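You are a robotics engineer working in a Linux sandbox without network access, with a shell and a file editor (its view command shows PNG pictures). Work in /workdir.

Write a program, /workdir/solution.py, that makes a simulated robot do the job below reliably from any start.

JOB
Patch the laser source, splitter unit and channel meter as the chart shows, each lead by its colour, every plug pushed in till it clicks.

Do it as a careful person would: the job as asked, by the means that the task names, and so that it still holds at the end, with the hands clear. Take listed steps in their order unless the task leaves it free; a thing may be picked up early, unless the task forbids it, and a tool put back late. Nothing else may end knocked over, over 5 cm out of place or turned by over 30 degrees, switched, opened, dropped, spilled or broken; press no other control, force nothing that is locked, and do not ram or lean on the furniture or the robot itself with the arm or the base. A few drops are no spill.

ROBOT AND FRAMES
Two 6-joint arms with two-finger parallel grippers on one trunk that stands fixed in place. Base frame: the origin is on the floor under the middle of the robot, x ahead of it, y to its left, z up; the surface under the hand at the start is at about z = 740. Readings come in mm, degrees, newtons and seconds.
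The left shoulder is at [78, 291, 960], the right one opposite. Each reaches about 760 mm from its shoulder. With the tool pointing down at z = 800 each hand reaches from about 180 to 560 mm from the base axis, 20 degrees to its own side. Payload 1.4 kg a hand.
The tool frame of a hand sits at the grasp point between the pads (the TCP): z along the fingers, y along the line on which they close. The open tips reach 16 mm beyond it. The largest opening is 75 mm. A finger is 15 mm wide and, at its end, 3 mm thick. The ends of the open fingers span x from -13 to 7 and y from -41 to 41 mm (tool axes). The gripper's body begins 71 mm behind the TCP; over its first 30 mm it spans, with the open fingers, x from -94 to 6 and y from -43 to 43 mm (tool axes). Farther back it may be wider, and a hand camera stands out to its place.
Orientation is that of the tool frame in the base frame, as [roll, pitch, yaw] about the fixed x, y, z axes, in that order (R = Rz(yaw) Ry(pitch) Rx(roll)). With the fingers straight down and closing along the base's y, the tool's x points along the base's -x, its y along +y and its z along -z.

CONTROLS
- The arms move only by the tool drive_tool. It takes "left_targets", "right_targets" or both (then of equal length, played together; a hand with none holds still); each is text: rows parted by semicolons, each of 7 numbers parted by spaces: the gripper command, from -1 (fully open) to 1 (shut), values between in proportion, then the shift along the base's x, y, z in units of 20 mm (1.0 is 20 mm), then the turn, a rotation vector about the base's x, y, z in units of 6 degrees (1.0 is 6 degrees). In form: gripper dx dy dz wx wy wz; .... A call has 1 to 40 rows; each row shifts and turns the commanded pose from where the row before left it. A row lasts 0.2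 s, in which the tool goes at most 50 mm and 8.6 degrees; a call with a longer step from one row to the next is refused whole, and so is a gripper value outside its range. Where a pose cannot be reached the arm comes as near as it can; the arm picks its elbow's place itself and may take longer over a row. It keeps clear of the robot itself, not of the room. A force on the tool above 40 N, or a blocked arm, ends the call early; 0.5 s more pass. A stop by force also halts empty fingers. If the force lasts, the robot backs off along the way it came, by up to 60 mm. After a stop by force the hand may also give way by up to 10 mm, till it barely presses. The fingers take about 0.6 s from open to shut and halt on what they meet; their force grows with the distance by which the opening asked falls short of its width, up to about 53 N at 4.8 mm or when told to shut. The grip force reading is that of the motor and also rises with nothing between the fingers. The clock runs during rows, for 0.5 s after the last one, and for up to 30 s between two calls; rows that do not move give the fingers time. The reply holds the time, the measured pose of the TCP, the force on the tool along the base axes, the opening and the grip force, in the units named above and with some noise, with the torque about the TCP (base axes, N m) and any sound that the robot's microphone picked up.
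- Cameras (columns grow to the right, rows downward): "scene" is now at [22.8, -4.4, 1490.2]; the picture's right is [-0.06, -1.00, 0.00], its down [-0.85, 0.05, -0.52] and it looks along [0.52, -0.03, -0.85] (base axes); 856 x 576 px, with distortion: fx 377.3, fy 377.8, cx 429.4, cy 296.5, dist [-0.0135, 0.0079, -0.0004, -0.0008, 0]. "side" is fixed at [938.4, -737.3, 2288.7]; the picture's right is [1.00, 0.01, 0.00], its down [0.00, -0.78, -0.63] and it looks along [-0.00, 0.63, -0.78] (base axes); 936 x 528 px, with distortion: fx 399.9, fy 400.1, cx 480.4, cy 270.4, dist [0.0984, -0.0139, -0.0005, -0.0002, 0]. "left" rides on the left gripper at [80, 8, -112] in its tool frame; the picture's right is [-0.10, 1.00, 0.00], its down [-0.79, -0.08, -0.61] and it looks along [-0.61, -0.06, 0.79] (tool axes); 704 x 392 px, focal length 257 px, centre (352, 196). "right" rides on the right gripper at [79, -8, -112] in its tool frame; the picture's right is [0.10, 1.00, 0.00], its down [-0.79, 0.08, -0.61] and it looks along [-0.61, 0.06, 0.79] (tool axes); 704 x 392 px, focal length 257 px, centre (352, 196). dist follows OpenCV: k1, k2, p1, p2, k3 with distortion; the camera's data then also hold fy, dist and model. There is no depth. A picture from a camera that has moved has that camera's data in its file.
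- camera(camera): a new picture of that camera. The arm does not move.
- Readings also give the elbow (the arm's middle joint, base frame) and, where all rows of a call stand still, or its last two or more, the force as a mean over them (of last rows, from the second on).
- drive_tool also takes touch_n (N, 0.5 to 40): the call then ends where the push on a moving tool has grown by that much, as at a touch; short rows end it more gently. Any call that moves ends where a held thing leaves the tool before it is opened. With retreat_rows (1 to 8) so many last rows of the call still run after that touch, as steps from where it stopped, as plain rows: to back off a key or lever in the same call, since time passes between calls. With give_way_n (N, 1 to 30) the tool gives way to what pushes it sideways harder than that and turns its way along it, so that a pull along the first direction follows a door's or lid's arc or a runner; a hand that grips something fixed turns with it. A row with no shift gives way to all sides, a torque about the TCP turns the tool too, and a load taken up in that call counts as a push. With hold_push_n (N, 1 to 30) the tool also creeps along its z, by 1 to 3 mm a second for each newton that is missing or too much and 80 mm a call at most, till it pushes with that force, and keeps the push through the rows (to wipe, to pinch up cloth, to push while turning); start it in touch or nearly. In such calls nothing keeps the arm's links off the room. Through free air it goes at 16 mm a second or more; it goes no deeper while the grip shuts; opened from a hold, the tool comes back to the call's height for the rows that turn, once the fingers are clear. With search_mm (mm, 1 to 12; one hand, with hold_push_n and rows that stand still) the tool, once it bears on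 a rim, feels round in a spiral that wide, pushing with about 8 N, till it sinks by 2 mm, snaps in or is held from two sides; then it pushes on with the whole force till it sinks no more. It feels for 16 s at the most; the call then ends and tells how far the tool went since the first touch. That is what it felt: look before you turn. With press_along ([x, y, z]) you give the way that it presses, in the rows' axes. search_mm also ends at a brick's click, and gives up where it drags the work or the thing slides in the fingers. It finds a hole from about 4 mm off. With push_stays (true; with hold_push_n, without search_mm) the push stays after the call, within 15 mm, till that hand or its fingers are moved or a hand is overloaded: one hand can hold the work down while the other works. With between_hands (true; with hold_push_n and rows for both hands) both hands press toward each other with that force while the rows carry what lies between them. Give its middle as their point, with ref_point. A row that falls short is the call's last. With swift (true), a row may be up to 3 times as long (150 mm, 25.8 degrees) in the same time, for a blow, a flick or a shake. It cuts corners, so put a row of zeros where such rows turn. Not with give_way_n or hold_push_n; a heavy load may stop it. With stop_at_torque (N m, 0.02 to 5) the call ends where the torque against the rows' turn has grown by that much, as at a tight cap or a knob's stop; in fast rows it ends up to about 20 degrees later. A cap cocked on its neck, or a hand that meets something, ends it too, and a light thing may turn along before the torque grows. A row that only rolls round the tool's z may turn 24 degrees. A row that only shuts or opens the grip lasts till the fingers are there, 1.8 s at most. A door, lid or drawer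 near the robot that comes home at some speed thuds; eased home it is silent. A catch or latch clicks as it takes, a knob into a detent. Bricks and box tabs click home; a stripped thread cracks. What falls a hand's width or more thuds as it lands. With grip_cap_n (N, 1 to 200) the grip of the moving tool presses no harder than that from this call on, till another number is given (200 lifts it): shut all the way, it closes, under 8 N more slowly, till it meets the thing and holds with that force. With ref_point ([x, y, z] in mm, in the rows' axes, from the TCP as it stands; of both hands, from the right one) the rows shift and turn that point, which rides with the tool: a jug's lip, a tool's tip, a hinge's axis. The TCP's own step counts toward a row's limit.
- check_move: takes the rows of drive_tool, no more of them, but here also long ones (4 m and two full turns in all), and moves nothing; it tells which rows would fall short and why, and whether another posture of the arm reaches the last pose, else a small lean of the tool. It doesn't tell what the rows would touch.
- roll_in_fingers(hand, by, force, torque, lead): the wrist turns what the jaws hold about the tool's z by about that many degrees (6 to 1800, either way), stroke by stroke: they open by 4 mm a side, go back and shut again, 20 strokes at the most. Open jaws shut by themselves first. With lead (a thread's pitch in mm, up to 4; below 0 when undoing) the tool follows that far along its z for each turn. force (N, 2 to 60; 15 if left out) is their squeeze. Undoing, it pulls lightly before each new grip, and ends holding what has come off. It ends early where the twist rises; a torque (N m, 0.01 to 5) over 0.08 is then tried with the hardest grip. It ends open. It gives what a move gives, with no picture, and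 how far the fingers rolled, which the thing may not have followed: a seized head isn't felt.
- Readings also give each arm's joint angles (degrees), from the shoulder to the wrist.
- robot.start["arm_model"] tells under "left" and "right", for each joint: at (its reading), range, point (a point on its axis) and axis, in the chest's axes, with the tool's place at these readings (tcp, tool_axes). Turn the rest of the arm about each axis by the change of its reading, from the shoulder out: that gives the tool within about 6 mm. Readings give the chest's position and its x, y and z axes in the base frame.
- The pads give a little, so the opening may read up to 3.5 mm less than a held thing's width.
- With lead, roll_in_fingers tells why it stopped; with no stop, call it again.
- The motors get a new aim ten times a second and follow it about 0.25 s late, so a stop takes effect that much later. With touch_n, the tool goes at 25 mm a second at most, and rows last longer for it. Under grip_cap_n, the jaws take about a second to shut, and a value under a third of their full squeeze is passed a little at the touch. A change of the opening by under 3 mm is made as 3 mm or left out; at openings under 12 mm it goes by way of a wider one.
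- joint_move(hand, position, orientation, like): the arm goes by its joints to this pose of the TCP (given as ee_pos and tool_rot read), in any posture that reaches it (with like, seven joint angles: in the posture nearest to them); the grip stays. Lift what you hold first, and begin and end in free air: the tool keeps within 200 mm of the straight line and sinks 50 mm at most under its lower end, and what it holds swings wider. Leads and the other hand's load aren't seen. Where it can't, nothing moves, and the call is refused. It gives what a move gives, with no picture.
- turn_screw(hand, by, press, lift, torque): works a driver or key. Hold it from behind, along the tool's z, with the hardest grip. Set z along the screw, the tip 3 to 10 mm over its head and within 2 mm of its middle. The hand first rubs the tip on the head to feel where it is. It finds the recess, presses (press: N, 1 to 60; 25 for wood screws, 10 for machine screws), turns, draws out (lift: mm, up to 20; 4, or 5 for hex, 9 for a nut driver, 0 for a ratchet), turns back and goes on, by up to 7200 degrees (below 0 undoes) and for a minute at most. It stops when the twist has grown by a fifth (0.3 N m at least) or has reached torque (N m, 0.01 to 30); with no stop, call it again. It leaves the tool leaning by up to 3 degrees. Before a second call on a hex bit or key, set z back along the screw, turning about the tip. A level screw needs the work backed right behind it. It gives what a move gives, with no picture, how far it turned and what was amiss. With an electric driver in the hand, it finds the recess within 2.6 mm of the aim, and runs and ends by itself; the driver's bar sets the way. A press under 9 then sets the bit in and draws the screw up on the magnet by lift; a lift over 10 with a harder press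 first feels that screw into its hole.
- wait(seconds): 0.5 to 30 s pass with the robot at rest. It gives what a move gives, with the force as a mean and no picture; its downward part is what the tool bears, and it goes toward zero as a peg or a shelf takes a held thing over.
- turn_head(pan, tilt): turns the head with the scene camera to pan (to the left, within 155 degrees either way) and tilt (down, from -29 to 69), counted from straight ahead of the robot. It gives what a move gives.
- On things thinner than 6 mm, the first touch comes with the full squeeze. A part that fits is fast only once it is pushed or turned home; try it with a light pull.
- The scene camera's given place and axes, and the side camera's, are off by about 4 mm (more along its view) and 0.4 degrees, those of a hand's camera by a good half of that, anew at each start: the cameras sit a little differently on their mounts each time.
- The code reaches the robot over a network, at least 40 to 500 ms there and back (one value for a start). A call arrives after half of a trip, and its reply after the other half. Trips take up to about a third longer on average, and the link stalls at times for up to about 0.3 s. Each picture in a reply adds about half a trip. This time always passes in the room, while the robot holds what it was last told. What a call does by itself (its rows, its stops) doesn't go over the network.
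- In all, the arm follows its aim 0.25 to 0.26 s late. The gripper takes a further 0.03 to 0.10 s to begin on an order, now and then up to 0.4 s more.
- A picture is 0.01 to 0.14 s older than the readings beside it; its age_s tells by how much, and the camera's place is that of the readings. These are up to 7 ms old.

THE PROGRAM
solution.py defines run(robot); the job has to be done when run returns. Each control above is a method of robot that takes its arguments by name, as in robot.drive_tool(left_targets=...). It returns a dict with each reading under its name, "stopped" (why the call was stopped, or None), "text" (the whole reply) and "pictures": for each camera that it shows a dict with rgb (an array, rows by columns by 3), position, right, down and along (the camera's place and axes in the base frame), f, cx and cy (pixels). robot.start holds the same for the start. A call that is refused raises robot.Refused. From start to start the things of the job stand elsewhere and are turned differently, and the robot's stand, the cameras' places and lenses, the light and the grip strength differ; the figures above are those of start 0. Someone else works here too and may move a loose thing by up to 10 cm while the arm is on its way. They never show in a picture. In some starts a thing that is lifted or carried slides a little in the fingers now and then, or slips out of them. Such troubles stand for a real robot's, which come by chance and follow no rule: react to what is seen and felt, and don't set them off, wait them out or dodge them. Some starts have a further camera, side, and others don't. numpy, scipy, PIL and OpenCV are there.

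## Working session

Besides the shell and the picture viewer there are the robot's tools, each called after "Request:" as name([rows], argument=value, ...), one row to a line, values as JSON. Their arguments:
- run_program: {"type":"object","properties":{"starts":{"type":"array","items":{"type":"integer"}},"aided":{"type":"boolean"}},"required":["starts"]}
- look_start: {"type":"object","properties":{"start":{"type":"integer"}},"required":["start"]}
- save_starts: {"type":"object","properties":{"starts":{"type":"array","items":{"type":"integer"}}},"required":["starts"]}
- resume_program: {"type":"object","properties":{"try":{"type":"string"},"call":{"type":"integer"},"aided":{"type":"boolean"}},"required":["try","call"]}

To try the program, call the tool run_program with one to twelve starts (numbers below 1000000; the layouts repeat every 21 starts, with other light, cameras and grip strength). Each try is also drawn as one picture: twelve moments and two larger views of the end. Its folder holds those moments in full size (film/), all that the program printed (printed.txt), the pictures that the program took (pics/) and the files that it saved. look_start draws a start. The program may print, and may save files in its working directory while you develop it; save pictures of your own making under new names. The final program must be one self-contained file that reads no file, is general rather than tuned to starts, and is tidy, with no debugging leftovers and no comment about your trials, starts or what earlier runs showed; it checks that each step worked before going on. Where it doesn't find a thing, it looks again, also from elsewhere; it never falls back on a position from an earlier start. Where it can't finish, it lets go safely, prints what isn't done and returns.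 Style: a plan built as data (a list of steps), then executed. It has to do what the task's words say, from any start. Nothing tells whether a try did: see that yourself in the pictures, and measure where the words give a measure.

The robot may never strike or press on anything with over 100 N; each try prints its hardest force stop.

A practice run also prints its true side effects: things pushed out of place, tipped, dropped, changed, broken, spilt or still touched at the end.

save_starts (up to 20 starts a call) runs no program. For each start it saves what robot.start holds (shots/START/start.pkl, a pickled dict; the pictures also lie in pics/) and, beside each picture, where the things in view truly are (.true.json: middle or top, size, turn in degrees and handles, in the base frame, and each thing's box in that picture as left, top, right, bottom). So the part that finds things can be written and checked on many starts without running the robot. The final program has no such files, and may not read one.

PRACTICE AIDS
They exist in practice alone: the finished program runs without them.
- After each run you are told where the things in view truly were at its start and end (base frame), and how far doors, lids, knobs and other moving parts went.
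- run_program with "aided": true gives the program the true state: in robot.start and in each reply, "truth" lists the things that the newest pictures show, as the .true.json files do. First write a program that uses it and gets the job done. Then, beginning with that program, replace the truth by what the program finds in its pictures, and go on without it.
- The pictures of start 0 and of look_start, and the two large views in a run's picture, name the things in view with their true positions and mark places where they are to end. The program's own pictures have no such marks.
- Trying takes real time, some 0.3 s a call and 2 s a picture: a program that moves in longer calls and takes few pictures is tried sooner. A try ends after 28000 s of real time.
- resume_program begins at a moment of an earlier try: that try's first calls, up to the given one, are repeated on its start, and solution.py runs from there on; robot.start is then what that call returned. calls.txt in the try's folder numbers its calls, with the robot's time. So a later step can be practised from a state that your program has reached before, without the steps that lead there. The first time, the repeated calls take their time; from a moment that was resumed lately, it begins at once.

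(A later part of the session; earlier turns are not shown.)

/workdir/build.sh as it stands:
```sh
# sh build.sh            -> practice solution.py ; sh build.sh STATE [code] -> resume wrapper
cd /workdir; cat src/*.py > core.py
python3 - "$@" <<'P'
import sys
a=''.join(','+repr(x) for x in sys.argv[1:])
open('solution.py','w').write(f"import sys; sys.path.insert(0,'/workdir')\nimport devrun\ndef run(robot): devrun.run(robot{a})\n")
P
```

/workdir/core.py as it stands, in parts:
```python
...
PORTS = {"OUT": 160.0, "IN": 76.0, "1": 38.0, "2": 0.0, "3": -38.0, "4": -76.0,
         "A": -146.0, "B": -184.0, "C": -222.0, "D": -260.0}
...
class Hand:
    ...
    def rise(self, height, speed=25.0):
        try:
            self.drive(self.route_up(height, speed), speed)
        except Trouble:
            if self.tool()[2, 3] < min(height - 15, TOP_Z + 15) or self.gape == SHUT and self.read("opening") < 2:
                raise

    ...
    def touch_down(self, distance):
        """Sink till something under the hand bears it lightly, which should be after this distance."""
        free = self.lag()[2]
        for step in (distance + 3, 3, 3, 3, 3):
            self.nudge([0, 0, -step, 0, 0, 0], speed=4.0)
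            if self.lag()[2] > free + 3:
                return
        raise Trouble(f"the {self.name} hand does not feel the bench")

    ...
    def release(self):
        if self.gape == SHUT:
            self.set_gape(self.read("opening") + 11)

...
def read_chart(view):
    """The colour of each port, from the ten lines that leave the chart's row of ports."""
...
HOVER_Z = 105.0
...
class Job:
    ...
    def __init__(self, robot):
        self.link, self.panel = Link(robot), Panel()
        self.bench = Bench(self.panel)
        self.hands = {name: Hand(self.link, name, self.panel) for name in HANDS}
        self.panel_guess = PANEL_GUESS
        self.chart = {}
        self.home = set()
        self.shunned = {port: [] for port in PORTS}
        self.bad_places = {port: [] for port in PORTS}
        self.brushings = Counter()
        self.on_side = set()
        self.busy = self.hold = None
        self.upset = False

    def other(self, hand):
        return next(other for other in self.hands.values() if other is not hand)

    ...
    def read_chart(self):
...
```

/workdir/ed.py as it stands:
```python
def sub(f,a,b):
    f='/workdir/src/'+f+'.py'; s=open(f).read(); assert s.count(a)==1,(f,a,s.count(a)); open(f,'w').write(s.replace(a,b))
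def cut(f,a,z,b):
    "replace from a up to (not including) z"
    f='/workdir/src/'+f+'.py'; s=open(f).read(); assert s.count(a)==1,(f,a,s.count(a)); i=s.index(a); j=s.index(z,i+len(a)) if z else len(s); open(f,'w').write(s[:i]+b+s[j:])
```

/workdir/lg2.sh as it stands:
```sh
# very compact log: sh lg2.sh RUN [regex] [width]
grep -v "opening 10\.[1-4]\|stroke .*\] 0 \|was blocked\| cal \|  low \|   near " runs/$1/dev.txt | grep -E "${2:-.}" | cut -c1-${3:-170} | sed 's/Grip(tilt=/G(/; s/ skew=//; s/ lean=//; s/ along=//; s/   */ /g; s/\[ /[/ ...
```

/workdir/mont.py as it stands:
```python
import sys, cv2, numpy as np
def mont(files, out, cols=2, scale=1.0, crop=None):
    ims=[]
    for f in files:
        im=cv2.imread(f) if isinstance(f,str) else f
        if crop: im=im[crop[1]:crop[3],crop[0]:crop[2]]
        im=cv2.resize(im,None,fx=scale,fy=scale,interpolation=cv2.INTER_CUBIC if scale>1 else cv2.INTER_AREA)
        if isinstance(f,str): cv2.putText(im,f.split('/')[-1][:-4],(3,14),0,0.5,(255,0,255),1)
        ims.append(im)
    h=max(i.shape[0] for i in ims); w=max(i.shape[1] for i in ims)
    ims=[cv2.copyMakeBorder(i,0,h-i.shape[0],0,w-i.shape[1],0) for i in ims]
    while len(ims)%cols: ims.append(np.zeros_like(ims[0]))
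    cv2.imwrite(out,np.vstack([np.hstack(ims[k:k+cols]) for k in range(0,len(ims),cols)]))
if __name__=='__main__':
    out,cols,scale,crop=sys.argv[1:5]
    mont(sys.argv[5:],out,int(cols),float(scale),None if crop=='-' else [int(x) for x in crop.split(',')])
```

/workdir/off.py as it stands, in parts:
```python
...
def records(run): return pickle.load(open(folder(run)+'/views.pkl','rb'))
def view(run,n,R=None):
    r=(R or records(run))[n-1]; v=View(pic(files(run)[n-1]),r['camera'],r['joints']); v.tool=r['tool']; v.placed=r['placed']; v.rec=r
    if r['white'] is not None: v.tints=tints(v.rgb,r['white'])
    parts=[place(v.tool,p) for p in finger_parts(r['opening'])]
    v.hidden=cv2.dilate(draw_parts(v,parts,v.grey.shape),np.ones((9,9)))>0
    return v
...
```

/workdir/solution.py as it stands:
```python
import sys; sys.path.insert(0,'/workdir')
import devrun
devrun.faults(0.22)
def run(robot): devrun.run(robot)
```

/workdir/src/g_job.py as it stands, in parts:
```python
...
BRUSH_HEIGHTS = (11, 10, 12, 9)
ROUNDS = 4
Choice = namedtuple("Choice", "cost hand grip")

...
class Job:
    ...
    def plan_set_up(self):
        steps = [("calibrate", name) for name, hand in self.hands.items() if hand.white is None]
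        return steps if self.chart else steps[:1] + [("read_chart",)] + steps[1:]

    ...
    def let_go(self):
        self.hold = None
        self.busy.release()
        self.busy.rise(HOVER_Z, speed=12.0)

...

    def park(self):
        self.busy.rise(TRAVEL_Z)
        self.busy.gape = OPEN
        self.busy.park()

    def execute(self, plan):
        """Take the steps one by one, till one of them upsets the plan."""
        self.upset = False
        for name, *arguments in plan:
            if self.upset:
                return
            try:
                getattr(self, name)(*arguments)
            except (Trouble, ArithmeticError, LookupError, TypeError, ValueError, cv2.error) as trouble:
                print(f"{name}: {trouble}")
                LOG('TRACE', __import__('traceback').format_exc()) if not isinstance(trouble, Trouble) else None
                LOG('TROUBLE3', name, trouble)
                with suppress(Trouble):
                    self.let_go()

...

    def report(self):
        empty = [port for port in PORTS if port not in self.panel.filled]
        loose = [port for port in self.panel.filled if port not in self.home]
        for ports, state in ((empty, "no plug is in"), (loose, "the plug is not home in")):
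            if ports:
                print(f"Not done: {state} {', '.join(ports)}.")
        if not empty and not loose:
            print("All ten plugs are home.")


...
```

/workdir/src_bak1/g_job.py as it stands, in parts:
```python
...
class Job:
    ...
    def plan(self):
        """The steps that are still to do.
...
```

```bash
cd /workdir && awk '$1>=851 && $1<=878' runs/056_start57/drv.txt | cut -c1-220; awk '$1>=843 && $1<=852' runs/056_start43/drv.txt | cut -c1-220; grep -A45 "TROUBLE3" runs/056_start43/dev.txt | grep -v depth | cut -c1-170 | head -24
```

```text
851 l 30.0 q [ 25.7  33.5 116.2  23.6  72.1 -57.5] aim-q [ 0.07  0.87  0.39 -0.81  0.18 -0.34] at [-138.9   54.4   16.1] lag [-2.1  1.2 -6.2] F [-0.2, -0.9, 0.2]
852 l 12.0 q [ 25.7  31.7 116.3  25.8  72.1 -57.5] aim-q [ 0.11 -0.37 -0.39  0.65  0.17 -0.34] at [-142.6   56.2   25.4] lag [ 1.4 -0.7  3.3] F [-0.3, 0.3, -0.8]
853 l 20.0 q [ 23.3  23.  122.   35.5  69.7 -80.9] aim-q [ 0.16 -0.49  0.49  0.73  0.01  0.09] at [-173.3   82.8   52.8] lag [-5.2  1.4  1. ] F [-1.5, 0.5, 0.8]
854 l 15.0 q [ 23.3  24.1 123.1  33.1  69.8 -81. ] aim-q [ 0.18  0.47  0.27  0.24 -0.04  0.21] at [-173.9   83.2   43.9] lag [-4.7  0.9 -3. ] F [-0.5, 0.2, 0.6]
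855 l 6.0 q [ 23.5  24.5 123.4  32.7  69.8 -80.8] aim-q [ 0.13  0.37  0.19  0.75 -0.09  0.22] at [-176.    83.2   40.9] lag [-5.9  1.5 -2.1] F [0.0, -1.3, 0.3]
856 l 4.0 q [ 23.5  26.7 124.3  29.4  69.8 -80.8] aim-q [ 0.15  0.55  0.21  0.74 -0.02  0.28] at [-175.7   83.    26.9] lag [-6.6  1.9 -3.1] F [2.5, -0.4, -0.4]
857 l 4.0 q [ 23.6  27.1 124.3  28.8  69.8 -80.8] aim-q [ 0.07  0.65  0.28  0.66 -0.04  0.25] at [-175.4   82.4   24.7] lag [-7.   2.5 -3.8] F [0.6, 0.1, 0.4]
858 l 4.0 q [ 23.6  27.8 124.4  28.2  69.8 -80.8] aim-q [ 0.09  0.55  0.35  0.68 -0.04  0.28] at [-175.1   82.4   21.4] lag [-7.3  2.5 -3.4] F [1.5, -0.4, 0.4]
859 l 4.0 q [ 23.4  28.3 124.7  27.2  69.8 -80.8] aim-q [ 0.23  0.56  0.13  0.98 -0.05  0.28] at [-175.1   83.3   17.8] lag [-7.4  1.7 -2.8] F [-1.2, 0.5, 0.9]
860 l 4.0 q [ 23.6  28.6 124.7  26.8  69.8 -80.9] aim-q [ 0.06  0.8   0.24  0.79 -0.09  0.35] at [-174.6   82.2   16.4] lag [-8.   2.8 -4.3] F [0.7, 0.7, 0.7]
861 l 12.0 q [ 23.6  26.2 124.6  29.9  69.8 -80.9] aim-q [ 0.07 -0.12 -0.28  1.66 -0.09  0.37] at [-178.2   83.7   28.7] lag [-4.7  1.3  1.8] F [0.7, -0.4, -0.8]
862 l 20.0 q [ 20.6  23.8 121.3  37.6  69.7 -84.1] aim-q [-0.17 -0.3  -0.22  0.33 -0.01 -0.15] at [-170.1   97.7   51.2] lag [1.4 0.4 2.2] F [0.3, 0.4, -2.2]
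863 l 15.0 q [ 20.7  25.2 121.5  35.4  69.7 -84. ] aim-q [-0.26  0.33  0.4  -0.33 -0.08 -0.25] at [-166.9   96.1   43.5] lag [-1.7  1.9 -2.9] F [-0.4, -0.2, 0.7]
864 l 4.0 q [ 20.7  27.4 122.4  32.2  69.7 -84. ] aim-q [-0.23  0.39  0.41 -0.41 -0.08 -0.22] at [-167.3   96.4   29. ] lag [-1.9  1.8 -3.2] F [-0.2, -0.1, 1.8]
865 l 4.0 q [ 20.8  27.9 122.5  31.6  69.7 -84. ] aim-q [-0.26  0.38  0.43 -0.41 -0.08 -0.25] at [-167.3   96.2   26. ] lag [-1.9  2.  -3.2] F [0.2, -0.3, 0.7]
866 l 4.0 q [ 20.8  28.5 122.9  30.6  69.6 -84. ] aim-q [-0.31  0.35  0.22 -0.07  0.01 -0.22] at [-167.7   95.9   22.2] lag [-1.6  2.4 -2.3] F [-1.2, 0.7, 1.4]
867 l 4.0 q [ 20.7  29.  122.9  30.   69.7 -84.1] aim-q [-0.15  0.37  0.29 -0.11 -0.01 -0.1 ] at [-166.8   96.5   19.5] lag [-2.5  1.8 -2.6] F [0.2, -0.2, 2.3]
868 l 4.0 q [ 20.7  29.3 123.1  29.4  69.7 -84.1] aim-q [-0.17  0.52  0.28 -0.13 -0.01 -0.16] at [-166.6   96.3   17.3] lag [-2.7  2.  -3.3] F [-0.1, -0.1, -0.1]
869 l 15.0 q [ 25.4  29.4 115.3  28.5  72.  -57.8] aim-q [ 0.23  0.39 -0.39 -0.1   0.22  0.32] at [-140.2   55.9   42. ] lag [ 1.2 -1.5 -0.9] F [-0.6, 0.7, -0.1]
870 l 15.0 q [ 25.3  31.1 115.6  26.2  72.1 -57.7] aim-q [ 0.26  0.65 -0.08 -0.45  0.2   0.29] at [-138.5   55.4   31.6] lag [-0.4 -1.  -3.4] F [0.7, 0.2, 0.2]
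871 l 6.0 q [ 25.5  31.6 115.8  25.6  72.1 -57.6] aim-q [ 0.31  0.61 -0.24 -0.12  0.32  0.35] at [-138.7   54.6   28.5] lag [-0.6 -0.9 -2.7] F [2.1, 1.2, 0.0]
872 l 4.0 q [ 25.7  33.5 116.2  22.5  72.5 -57.5] aim-q [ 0.11  0.94 -0.   -0.01 -0.09  0.25] at [-136.1   53.2   16.3] lag [-3.7  0.6 -5.4] F [0.1, 0.5, 1.5]
873 l 4.0 q [ 25.7  33.6 116.1  22.1  72.6 -57.3] aim-q [ 0.14  1.34  0.16 -0.23 -0.18  0.08] at [-134.5   52.9   16.2] lag [-5.3  1.  -8.2] F [-0.7, 0.7, 5.2]
874 l 3.0 q [ 25.7  33.6 116.1  22.2  72.6 -57.3] aim-q [ 0.06  0.9   0.12  0.25 -0.18  0.1 ] at [-134.6   52.3   16.6] lag [-5.2  1.5 -5.6] F [0.8, 0.7, 1.3]
875 l 30.0 q [ 25.7  33.7 115.9  22.1  72.7 -57.3] aim-q [ 0.09  0.76  0.32  0.36 -0.28  0.07] at [-133.1   52.1   16.4] lag [-6.7  1.7 -5.4] F [0.9, 1.0, 2.7]
876 l 15.0 q [ 25.8  26.6 114.1  32.8  72.6 -57.1] aim-q [ 0.07 -0.18 -0.44  0.23 -0.19 -0.01] at [-143.    55.3   61.4] lag [ 1.8 -2.   2.6] F [0.9, 0.8, -0.5]
877 l 25.0 q [ 25.9  21.6 109.8  42.1  72.6 -57. ] aim-q [-0.02 -0.2  -0.26  0.11 -0.21 -0.11] at [-142.7   54.   105.3] lag [ 1.3 -1.1  2.2] F [0.0, 0.4, -0.9]
878 l 35.0 q [ 28.1  25.6 103.6  50.5  82.9 -56.5] aim-q [ 0.12  0.18  0.02 -0.2   0.16  0.23] at [-140.    71.2  106.1] lag [ 0.1 -0.4 -1.1] F [-1.3, 1.6, -0.4]
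844 r 6.0 q [ 50.2  24.  127.2  22.  121.3  82. ] aim-q [ 0.4   0.5  -0.32  0.31  0.37  0.42] at [-201.8 -169.5   33.5] lag [-0.9  0.9 -1.4] F [-0.4, -1.0, 0.7]
845 r 6.0 q [ 50.3  24.5 127.2  21.6 121.3  82.1] aim-q [ 0.29  0.5  -0.25  0.21  0.36  0.27] at [-202.  -169.    31.1] lag [-0.6  0.2 -1.6] F [0.1, 0.0, 1.0]
846 r 6.0 q [ 50.2  24.8 127.2  21.1 121.3  82.1] aim-q [ 0.27  0.32 -0.2   0.41  0.35  0.18] at [-201.4 -168.8   29.5] lag [-1.  -0.4 -0.9] F [0.0, 0.4, 1.1]
847 r 4.0 q [ 50.3  26.7 127.8  18.5 121.3  82.1] aim-q [0. 0. 0. 0. 0. 0.] at [-201.9 -168.7   18.5] lag [0. 0. 0.] F [0.3, -0.5, 0.9]
848 r 12.0 q [ 50.3  24.8 127.7  21.3 121.4  82.2] aim-q [0. 0. 0. 0. 0. 0.] at [-204.6 -172.1   27.9] lag [0. 0. 0.] F [0.1, 0.1, -0.6]
849 r 12.0 q [ 50.   13.6 120.8  39.4 121.3  82. ] aim-q [ 0.33 -0.2   0.57 -0.23  0.03  0.27] at [-202.1 -171.   105.8] lag [-2.5 -0.2 -1.2] F [-1.3, -1.4, -0.5]
850 r 25.0 q [ 50.1  12.5 119.9  41.2 121.3  81.9] aim-q [ 0.2  -0.14  0.39  0.1   0.05  0.35] at [-202.5 -170.1  114.6] lag [-2.1 -1.  -0.9] F [0.1, 0.4, -2.1]
852 r 35.0 q [25.  47.8 64.4 65.1 91.7 25.5] aim-q [-0.15  0.54 -0.33  0.27 -0.15 -0.15] at [ -54.9 -183.1  117.4] lag [-0.1 -0.9 -2.5] F [-3.7, -2.1, -1.0]
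[ 848 p192  1130] TROUBLE3 patch the right arm stopped: right hand out of reach, approached as far as the arm can
[ 851 p192  1134]    renew right [ 0.2 -0.1  0.4  0.1  0.   0.3] [-0.   0.1 -0.1  0.2 -0.1  0.1]
[ 856 p193  1143]    renew left [-0.7  0.4 -0.2  0.  -0.  -0.8] [-0.  -0.1  0.  -0.1 -0.  -0. ]
[ 864 p196  1157] plan 
[ 864 p196  1157] plan 
[ 864 p196  1157] plan 
[ 864 p196  1157] plan B(-179,-184)
[ 866 p197  1164]  fetch red B [-180.16 -183.97    4.88] -32 right Grip(tilt=20, skew=180, lean=0, along=-41.0) 2.9 T(304 -95 745 y-33 t90 z740-750)
[ 869 p198  1167]   low 0.98 [-179.91 -185.45    4.66]
[ 874 p199  1172]   touch share 0.98 miss [ 0.48  0.72 -0.12] [-179.21 -185.03    5.15] False T(304 -95 745 y-33 t90 z740-750)
[ 875 p199  1173]   opening 5.1
[ 875 p199  1173]   move to [-173.14 -236.36    4.9 ] -52.9 -0.0
[ 884 p199  1185]   laid T(317 -138 745 y-49 t90 z740-750)
[ 887 p200  1192]  fetch red B [-171.22 -233.8     4.99] -50 right Grip(tilt=35, skew=0, lean=0, along=-22.5) 0.1 T(317 -138 745 y-49 t90 z740-750)
[ 890 p201  1195]   low 0.97 [-172.29 -233.74    4.93]
[ 896 p202  1200]   touch share 0.97 miss [-1.38  0.51  0.12] [-171.37 -234.46    4.67] True T(317 -138 745 y-49 t90 z740-750)
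[ 897 p202  1202]   opening 10.2
[ 899 p203  1204]   hold 0.88 [ 0.68 -0.46  2.46] 10.2 T(314 -141 771 y-49 t90 z766-776)
[ 905 p204  1212]   hold 0.79 [0.11 0.42 0.57] 10.2 T(465 -108 783 y0 t90 z778-788)
[ 914 p208  1217]    near [0.  0.3] [-3.7   0.12 -0.85]
[ 921 p210  1224]   enter [0. 0.] [ 1.33  0.09 -0.45] [ 3.46  0.07 -0.28] T(481 -109 782 y0 t91 z776-787)
[ 923 p210  1229]   stroke 12 [ 7.21 -1.07  0.01] 0 T(484 -109 782 y0 t90 z777-787)
[ 924 p210  1232]   stroke 17 [ 7.58 -1.32 -0.32] 0 T(485 -109 782 y0 t89 z777-788)
[ 925 p210  1238]   stroke 22 [10.91 -1.41 -0.26] 1 T(488 -109 782 y0 t90 z777-787)
```

```bash
cd /workdir && sh lg2.sh 056_start55 "fetch|TROUBLE|move to|opening|touch|low|run in|brush " 175 | sed -n '/FAULT drop green/,$p' | head -64 | sed -E 's/Grip\(tilt=//; s/skew=//; s/lean=//; s/along=//'
```

```text
[365 p 88 551] TROUBLE FAULT drop green [-57. 31.7 92.74] 0.0
[365 p 88 551] TROUBLE 3 the arm stopped: dropped
[372 p 90 564] fetch green 3 [-34.07 41.62 5.8] 70 left G(20,-160,0,-14) 3.6 T(463 99 763 y-94 t48 z739-787)
[379 p 92 571] touch share 0.6 miss [0.45 -2.13 2.88] [-30.59 38.82 6.53] False T(466 103 756 y-95 t67 z738-774)
[380 p 92 574] opening 13.7
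[380 p 92 574] move to [-154.19 104. 4.9] 90.59 -0.0
[393 p 93 599] fetch green 3 [-159.42 121.15 5.3] 33 right G(35,0,0,-22.5) 4.4 T(327 174 751 y31 t92 z744-758)
[396 p 94 604] TROUBLE 3 the green plug is not under the fingers
[400 p 95 610] fetch green 3 [-152.28 115.82 5.92] 31 right G(35,12,0,-22.5) 7.1 T(327 174 751 y31 t92 z744-758)
[408 p 97 619] touch share 0.78 miss [1.31 1.22 0.19] [-153.47 114.38 12.16] True T(327 174 751 y31 t92 z744-758)
[409 p 97 622] opening 10.6
[504 p114 766] fetch green D [-56.09 -164.59 4.18] -69 left G(20,0,0,-41.0) 2.9 T(439 -63 746 y-56 t90 z740-751)
[511 p116 774] touch share 0.88 miss [1.6 -0.19 6.5] [-56.06 -164.62 4.18] True T(439 -63 746 y-56 t90 z740-751)
[511 p116 774] TROUBLE D the fingers do not come down beside the green plug
[516 p117 789] fetch green D [-57.95 -159.83 4.33] -68 left G(20,-20,0,-41.0) 17.6 T(439 -63 746 y-56 t90 z740-751)
[520 p118 801] fetch green D [-58.3 -166.06 4.27] -69 left G(20,20,0,-41.0) 9.1 T(439 -63 746 y-56 t90 z740-751)
[528 p120 811] touch share 0.71 miss [3. -0.6 2.46] [-55.25 -164.61 3.11] False T(439 -63 746 y-47 t90 z740-751)
[535 p121 819] touch share 0.71 miss [3.03 1.02 3.75] [-54.74 -164.94 3.05] False T(439 -63 746 y-73 t90 z740-751)
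[535 p121 819] TROUBLE D the fingers do not come down beside the green plug
[540 p122 834] fetch green D [-58.2 -160.41 4.54] -69 left G(20,-20,0,-41.0) 21.1 T(439 -63 746 y-74 t90 z740-751)
[544 p123 846] fetch green D [-58.22 -166.29 4.14] -69 left G(20,0,0,-41.0) 14.9 T(439 -63 746 y-74 t90 z740-751)
[553 p125 856] touch share 0.85 miss [2. -0.52 5.72] [-56.16 -164.12 4.32] True T(439 -63 746 y-74 t90 z740-751)
[553 p125 856] TROUBLE D the fingers do not come down beside the green plug
[558 p126 872] fetch green D [-57.99 -159.93 4.48] -69 left G(20,-20,0,-41.0) 25.7 T(439 -63 746 y-74 t90 z740-751)
[562 p127 884] fetch green D [-58.5 -166.83 4.09] -70 right G(5,180,0,-41.0) 19.7 T(439 -63 746 y-74 t90 z740-751)
[566 p128 897] fetch green D [-57.35 -159.92 4.44] -68 left G(20,-20,0,-41.0) 25.3 T(439 -63 746 y-74 t90 z740-751)
[578 p130 918] touch share 0.75 miss [2.03 1.75 10.94] [-56.59 -164.56 4.24] True T(439 -63 746 y-74 t90 z740-751)
[578 p130 918] TROUBLE D the fingers do not come down beside the green plug
[582 p131 924] fetch green D [-56.01 -164.53 4.42] -68 right G(5,180,0,-41.0) 24.2 T(439 -63 746 y-74 t90 z740-751)
[586 p132 937] fetch green D [-58.03 -160.44 4.54] -68 right G(5,180,0,-41.0) 26.7 T(439 -63 746 y-74 t90 z740-751)
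[595 p134 947] touch share 0.96 miss [1.02 -2.13 -0.29] [-57.69 -160.98 4.3] False T(439 -63 746 y-74 t90 z740-751)
[596 p134 949] opening 5.8
[602 p134 955] move to [-67.59 -266.82 4.9] -69.14 -0.0
[629 p135 990] fetch green D [-67.58 -268.5 4.33] -72 right G(35,0,0,-22.5) 0.1 T(429 -167 747 y18 t85 z739-755)
[637 p137 999] touch share 0.76 miss [-3.67 1.32 0.28] [-66.33 -272.2 3.81] True T(429 -167 747 y18 t85 z739-755)
[643 p138 1006] touch share 0.75 miss [-3.29 0.89 0.33] [-64.64 -274.31 3.3] True T(429 -167 747 y18 t85 z739-755)
[644 p138 1008] opening 9.1
[644 p138 1008] TROUBLE D the green plug lies on its narrow side
[649 p139 1016] fetch green D [-65.99 -268.24 4.33] -71 right G(35,0,0,-22.5) 0.1 T(431 -167 747 y19 t86 z739-755)
[657 p141 1026] touch share 0.65 miss [-4.24 -0.99 0.23] [-63.99 -271.99 3.95] True T(431 -167 747 y19 t86 z739-755)
[665 p142 1034] touch share 0.9 miss [0.3 2.16 0.15] [-63.99 -271.59 3.47] True T(431 -167 747 y19 t86 z739-755)
[666 p142 1036] opening 9.1
[666 p142 1036] move to [-67.74 -406.88 4.9] -69.66 0.0
[679 p143 1057] fetch green D [-77.09 -382.25 4.91] -88 right G(35,0,0,-22.5) 0.1 T(428 -280 746 y-83 t90 z740-751)
[687 p145 1067] touch share 0.76 miss [-3.46 -0.17 -0.04] [-76.12 -386.47 4.58] False T(428 -280 746 y-83 t90 z740-751)
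[688 p145 1069] opening 9.1
[688 p145 1069] move to [-150.58 -163.99 4.9] -41.78 0.0
[703 p146 1103] fetch green D [-155.84 -162.42 5.34] -42 left G(3,0,0,-9.0) 0.7 T(330 -68 747 y-42 t90 z740-754)
[711 p148 1112] touch share 0.86 miss [-1.19 -0.62 0.43] [-155.15 -161.99 6.65] False T(330 -68 747 y-42 t90 z740-754)
[712 p148 1114] opening 9.1
[716 p148 1123] TROUBLE FAULT drop green [-75. -147.54 103.37] 0.0
[716 p148 1123] TROUBLE D the arm stopped: dropped
[727 p151 1140] fetch green D [-97.45 -215.32 4.87] 0 right G(35,0,0,-22.5) 1.5 T(380 -140 747 y0 t90 z740-754)
[727 p151 1140] run in 30.5
[736 p153 1152] touch share 0.84 miss [-1.7 0.92 0.48] [-93.02 -216.22 5.57] True T(380 -141 747 y1 t90 z740-754)
[737 p153 1155] opening 9.4
[737 p153 1155] move to [-148.99 173.29 4.9] 73.85 0.0
[755 p155 1188] fetch blue C [-132.72 -300.87 4.62] -88 right G(35,12,0,-22.5) 1.1 T(372 -198 745 y-88 t90 z740-750)
[763 p157 1198] touch share 1.0 miss [1.05 -0.72 0.63] [-133.81 -298.97 6.09] True T(372 -198 745 y-88 t90 z740-750)
[796 p165 1254] fetch red 4 [-204.89 177.63 4.95] 92 right G(35,0,0,-22.5) 0.1 T(304 225 745 y92 t90 z740-750)
[804 p167 1263] touch share 0.99 miss [1.88 -0.91 0.67] [-204.92 178.3 5.56] False T(304 225 745 y92 t90 z740-750)
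[840 p175 1327] fetch red B [-176.56 -327.37 3.9] -86 left G(35,0,0,-22.5) 0.1 T(330 -221 746 y176 t90 z740-751)
[850 p177 1338] touch share 0.81 miss [-2.32 0.23 0.51] [-175.49 -332.73 3.8] False T(330 -221 746 y176 t90 z740-751)
[851 p177 1340] opening 9.1
```

```bash
cd /workdir && cat runs/04*/dev.txt runs/05*/dev.txt | grep TROUBLE | sed -E 's/^\[[^]]*\] //; s/TROUBLE[23]? [A-Za-z0-9_]+ //; s/(red|blue|green|orange|yellow)/C/; s/(left|right)/H/g; s/-?[0-9]+\.?[0-9]*/N/g' | cut -c1-130 | sort | uniq -c | sort -rn | head -40; cat runs/04*/dev.txt runs/05*/dev.txt | grep '   !' | sed -E 's/^\[[^]]*\] //' | sort | uniq -c | sort -rn | head; python3 -m pyflakes --version; python3 -m pylint --version; python3 -m flake8 --version
```

```text
     47 the C plug lies on its narrow side
     25 the grip on the C plug is N mm wide
     24 the C plug is not where it was seen
     23 the fingers do not come down beside the C plug
     22 there is no free place for the C plug
     21 the arm stopped: dropped
     15 the C plug lies on its broad side
     15 no hand can take the C plug where it lies
      8 the C plug is not under the fingers
      7 the H arm stopped: H hand out of reach, approached as far as the arm can
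      6 a taut lead holds the C plug back
      5 the H arm stopped: stopped in row N (H hand): the arm was blocked; the commanded pose is now the measuC one
      5 no loose C plug shows
      5 drop C [N N   N] N
      3 the H arm stopped: stopped in row N (H hand): the force on the tool passed its limit at N N (the readings are from after the stop)
      3 the C plug has slipped in the fingers
      3 drop C [N  N  N] N
      3 drop C [ N N   N] N
      2 the H hand has no room to tow the C lead
      2 the H hand does not feel the bench
      2 drop C [N N  N] N
      2 drop C [N  N   N] N
      1 the chart cannot be read
      1 the H hand cannot reach a pose on its way
      1 the C plug does not find the mouth of port N
      1 the C plug does not find the mouth of port IN
      1 drop C [N N    N ] N
      1 drop C [N  N  N ] N
      1 drop C [N    N   N] N
      1 drop C [ N N   N ] N
      1 drop C [ N N     N] N
      1 drop C [ N   N  N] N
python3.13: No module named pyflakes
python3.13: No module named pylint
python3.13: No module named flake8
```

```bash
cd /workdir && grep -n "chart cannot\|has slipped" runs/04*/dev.txt runs/05*/dev.txt | cut -c1-170; f=$(grep -l "chart cannot" runs/04*/dev.txt runs/05*/dev.txt); head -8 $f | cut -c1-200; cat t_chart.py
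```

```text
runs/045_start12/dev.txt:77:[ 321 p 91   466] TROUBLE OUT the yellow plug has slipped in the fingers
runs/045_start20/dev.txt:2:[  21 p 10    24] TROUBLE3 read_chart the chart cannot be read
runs/049_start14/dev.txt:9:[ 638 p 15  1110] TROUBLE D the green plug has slipped in the fingers
runs/056_start56/dev.txt:196:[ 682 p155  1089] TROUBLE A the orange plug has slipped in the fingers
[  17 p  8    19] cal left [512.13  76.81 739.39] 8 ['OUT', 'IN', '1', '2', '3', '4', 'A', 'B', 'C', 'D']
[  21 p 10    24] TROUBLE3 read_chart the chart cannot be read
[  38 p 18    46] cal right [519.03  73.99 738.78] 8 ['OUT', 'IN', '1', '2', '3', '4', 'A', 'B', 'C', 'D']
[  40 p 19    50] plan 
[  49 p 23    64] plan 2(6,131)
[  51 p 24    70]  fetch orange 2 [  5.86 132.85   4.88] 92 T(512 180 745 y93 t90 z740-750)
[  55 p 25    81]  fetch orange A [  30.28 -379.78    5.01] -85 right Grip(tilt=30, skew=24, lean=0, along=-22.5) 2.5 T(531 -277 745 y-85 t90 z740-750)
[  58 p 26    84]   low 1.0 [  28.39 -379.39    6.1 ]
from off import *
import re
want=dict(zip(PORTS,'yellow yellow blue orange green red orange red blue green'.split()))
for run in sorted(glob.glob('runs/03[0-9]*')+glob.glob('runs/04[45]*')):
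    if not os.path.exists(run+'/views.pkl'): continue
    R=records(run); out=[]
    for r in R[:22]:
        if r['camera'][2,3]>225 and r['camera'][2,2]>-0.6 and r['white'] is not None:
            c=read_chart(view(run,r['n'],R)); out.append((r['n'],c if c is None else c==want))
    if out: print(run,out)
```

```bash
cd /workdir && cat > t_chart.py <<'E'
from off import *
import re
want=dict(zip(PORTS,'yellow yellow blue orange green red orange red blue green'.split()))
for run in sorted(glob.glob('runs/04[458]*')+glob.glob('runs/05[1267]*')):
    if not os.path.exists(run+'/views.pkl'): continue
    R=records(run); out=[]
    for r in R[:22]:
        if r['camera'][2,3]>215 and r['camera'][2,2]>-0.6 and r['white'] is not None:
            c=read_chart(view(run,r['n'],R)); out.append((r['n'],r['hand'][0],int(r['placed']),r['camera'][:3,3].round().astype(int).tolist(),c if c is None else c==want))
    if out: print(run[5:],*out)
E
python3 t_chart.py
```

```text
044_start10 (9, 'l', 0, [-43, -43, 261], True)
044_start13 (9, 'l', 0, [-42, -42, 262], True)
044_start5 (9, 'l', 0, [-42, -42, 262], True)
044_start8 (9, 'l', 0, [-41, -41, 261], True)
045_start11 (9, 'l', 0, [-43, -42, 261], True)
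045_start12 (9, 'l', 0, [-42, -42, 260], True)
045_start2 (9, 'l', 0, [-44, -40, 260], True)
045_start20 (9, 'l', 0, [-43, -41, 259], True) (10, 'l', 0, [-80, 17, 278], True) (19, 'r', 0, [-23, -101, 234], True)
045_start3 (9, 'l', 0, [-43, -42, 261], True)
045_start7 (9, 'l', 0, [-42, -41, 261], True)
048_start11 (9, 'l', 0, [-43, -41, 262], True)
048_start14 (9, 'l', 0, [-41, -41, 262], True)
048_start4 (9, 'l', 0, [-43, -42, 262], True)
048_start6 (9, 'l', 0, [-42, -41, 263], True)
048_start7 (9, 'l', 0, [-43, -41, 260], True)
048_start9 (9, 'l', 0, [-43, -40, 260], True)
051_start1 (9, 'l', 0, [-41, -41, 261], True)
051_start14 (9, 'l', 0, [-40, -42, 263], True)
051_start15 (9, 'l', 0, [-41, -42, 260], True)
051_start16 (9, 'l', 0, [-42, -40, 260], True)
051_start17 (9, 'l', 0, [-42, -39, 261], True)
051_start18 (9, 'l', 0, [-44, -42, 261], True)
051_start19 (9, 'l', 0, [-43, -41, 261], True)
051_start9 (9, 'l', 0, [-44, -41, 261], True)
052_start24 (9, 'l', 0, [-42, -42, 261], True)
052_start25 (9, 'l', 0, [-43, -38, 261], True)
052_start28 (9, 'l', 0, [-42, -42, 260], True)
052_start30 (9, 'l', 0, [-44, -43, 260], True)
052_start33 (9, 'l', 0, [-44, -42, 260], True)
052_start39 (9, 'l', 0, [-44, -42, 260], True)
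056_start43 (9, 'l', 0, [-41, -40, 263], True)
056_start44 (9, 'l', 0, [-41, -41, 263], True)
056_start47 (9, 'l', 0, [-42, -41, 261], True)
056_start50 (9, 'l', 0, [-43, -41, 262], True)
056_start52 (9, 'l', 0, [-45, -40, 264], True)
056_start55 (9, 'l', 0, [-41, -41, 262], True)
056_start56 (9, 'l', 0, [-44, -40, 260], True)
056_start57 (9, 'l', 0, [-42, -41, 261], True)
```

```bash
cd /workdir && python3 - <<'E'
from ed import *
sub('c_hand','for step in (distance + 3, 3, 3, 3, 3):','for step in (distance + 3, 3, 3, 3, 3, 5, 5, 5):')
cut('g_job','    def execute(self, plan):','    def report(self):','''    def attempt(self, name, *arguments):
        """Take one step and give its result; if it fails, say why and let go."""
        try:
            return getattr(self, name)(*arguments)
        except (Trouble, ArithmeticError, LookupError, TypeError, ValueError, cv2.error) as trouble:
            print(f"{name}: {trouble}")
            LOG('TRACE', __import__('traceback').format_exc()) if not isinstance(trouble, Trouble) else None
            LOG('TROUBLE3', name, trouble)
            with suppress(Trouble):
                self.let_go()
            return None

    def execute(self, plan):
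        """Take the steps one by one, till one of them upsets the plan."""
        LOG('plan', ' '.join(f'{step[1]}({step[2][0, 3]:.0f},{step[2][1, 3]:.0f})' for step in plan if len(step) > 2))
        self.upset = False
        for step in plan:
            self.attempt(*step)
            if self.upset:
                return

    def work(self):
        """Plan and execute, round after round, till every plug is home. A round that is cut short counts less."""
        rounds = 0
        while rounds < ROUNDS and len(self.home) < len(PORTS):
            self.execute(self.plan_set_up())
            for planner in () if self.plan_set_up() else PLANNERS:
                self.execute(self.attempt(planner) or [])
            rounds += 0.2 if self.upset else 1
        self.execute([("park", name) for name in HANDS])

''')
sub('g_job','''    def park(self):
        self.busy.rise(TRAVEL_Z)
        self.busy.gape = OPEN
        self.busy.park()
''','''    def park(self, name):
        hand = self.hands[name]
        hand.rise(TRAVEL_Z)
        hand.gape = OPEN
        hand.park()
''')
sub('g_job','ROUNDS = 4\n','PLANNERS = ("plan_survey", "plan_clearing", "plan_survey", "plan_patching")\nROUNDS = 4\n')
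E
cat ed.py; sed -n '/def park/,$p' src/g_job.py
```

```text
def sub(f,a,b):
    f='/workdir/src/'+f+'.py'; s=open(f).read(); assert s.count(a)==1,(f,a,s.count(a)); open(f,'w').write(s.replace(a,b))
def cut(f,a,z,b):
    "replace from a up to (not including) z"
    f='/workdir/src/'+f+'.py'; s=open(f).read(); assert s.count(a)==1,(f,a,s.count(a)); i=s.index(a); j=s.index(z,i+len(a)) if z else len(s); open(f,'w').write(s[:i]+b+s[j:])
    def park(self, name):
        hand = self.hands[name]
        hand.rise(TRAVEL_Z)
        hand.gape = OPEN
        hand.park()

    def attempt(self, name, *arguments):
        """Take one step and give its result; if it fails, say why and let go."""
        try:
            return getattr(self, name)(*arguments)
        except (Trouble, ArithmeticError, LookupError, TypeError, ValueError, cv2.error) as trouble:
            print(f"{name}: {trouble}")
            LOG('TRACE', __import__('traceback').format_exc()) if not isinstance(trouble, Trouble) else None
            LOG('TROUBLE3', name, trouble)
            with suppress(Trouble):
                self.let_go()
            return None

    def execute(self, plan):
        """Take the steps one by one, till one of them upsets the plan."""
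        LOG('plan', ' '.join(f'{step[1]}({step[2][0, 3]:.0f},{step[2][1, 3]:.0f})' for step in plan if len(step) > 2))
        self.upset = False
        for step in plan:
            self.attempt(*step)
            if self.upset:
                return

    def work(self):
        """Plan and execute, round after round, till every plug is home. A round that is cut short counts less."""
        rounds = 0
        while rounds < ROUNDS and len(self.home) < len(PORTS):
            self.execute(self.plan_set_up())
            for planner in () if self.plan_set_up() else PLANNERS:
                self.execute(self.attempt(planner) or [])
            rounds += 0.2 if self.upset else 1
        self.execute([("park", name) for name in HANDS])

    def report(self):
        empty = [port for port in PORTS if port not in self.panel.filled]
        loose = [port for port in self.panel.filled if port not in self.home]
        for ports, state in ((empty, "no plug is in"), (loose, "the plug is not home in")):
            if ports:
                print(f"Not done: {state} {', '.join(ports)}.")
        if not empty and not loose:
            print("All ten plugs are home.")


def run(robot):
    job = Job(robot)
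    job.work()
    job.report()
```

```bash
cd /workdir && python3 - <<'E'
from ed import *
sub('g_job','''        self.hold = None
        self.busy.release()
        self.busy.rise(HOVER_Z, speed=12.0)
''','''        self.hold = None
        if self.busy is not None:
            self.busy.release()
            self.busy.rise(HOVER_Z, speed=12.0)
''')
E
sh build.sh; cat solution.py; python3 -c "import solution"
```

```text
import sys; sys.path.insert(0,'/workdir')
import devrun
def run(robot): devrun.run(robot)
```

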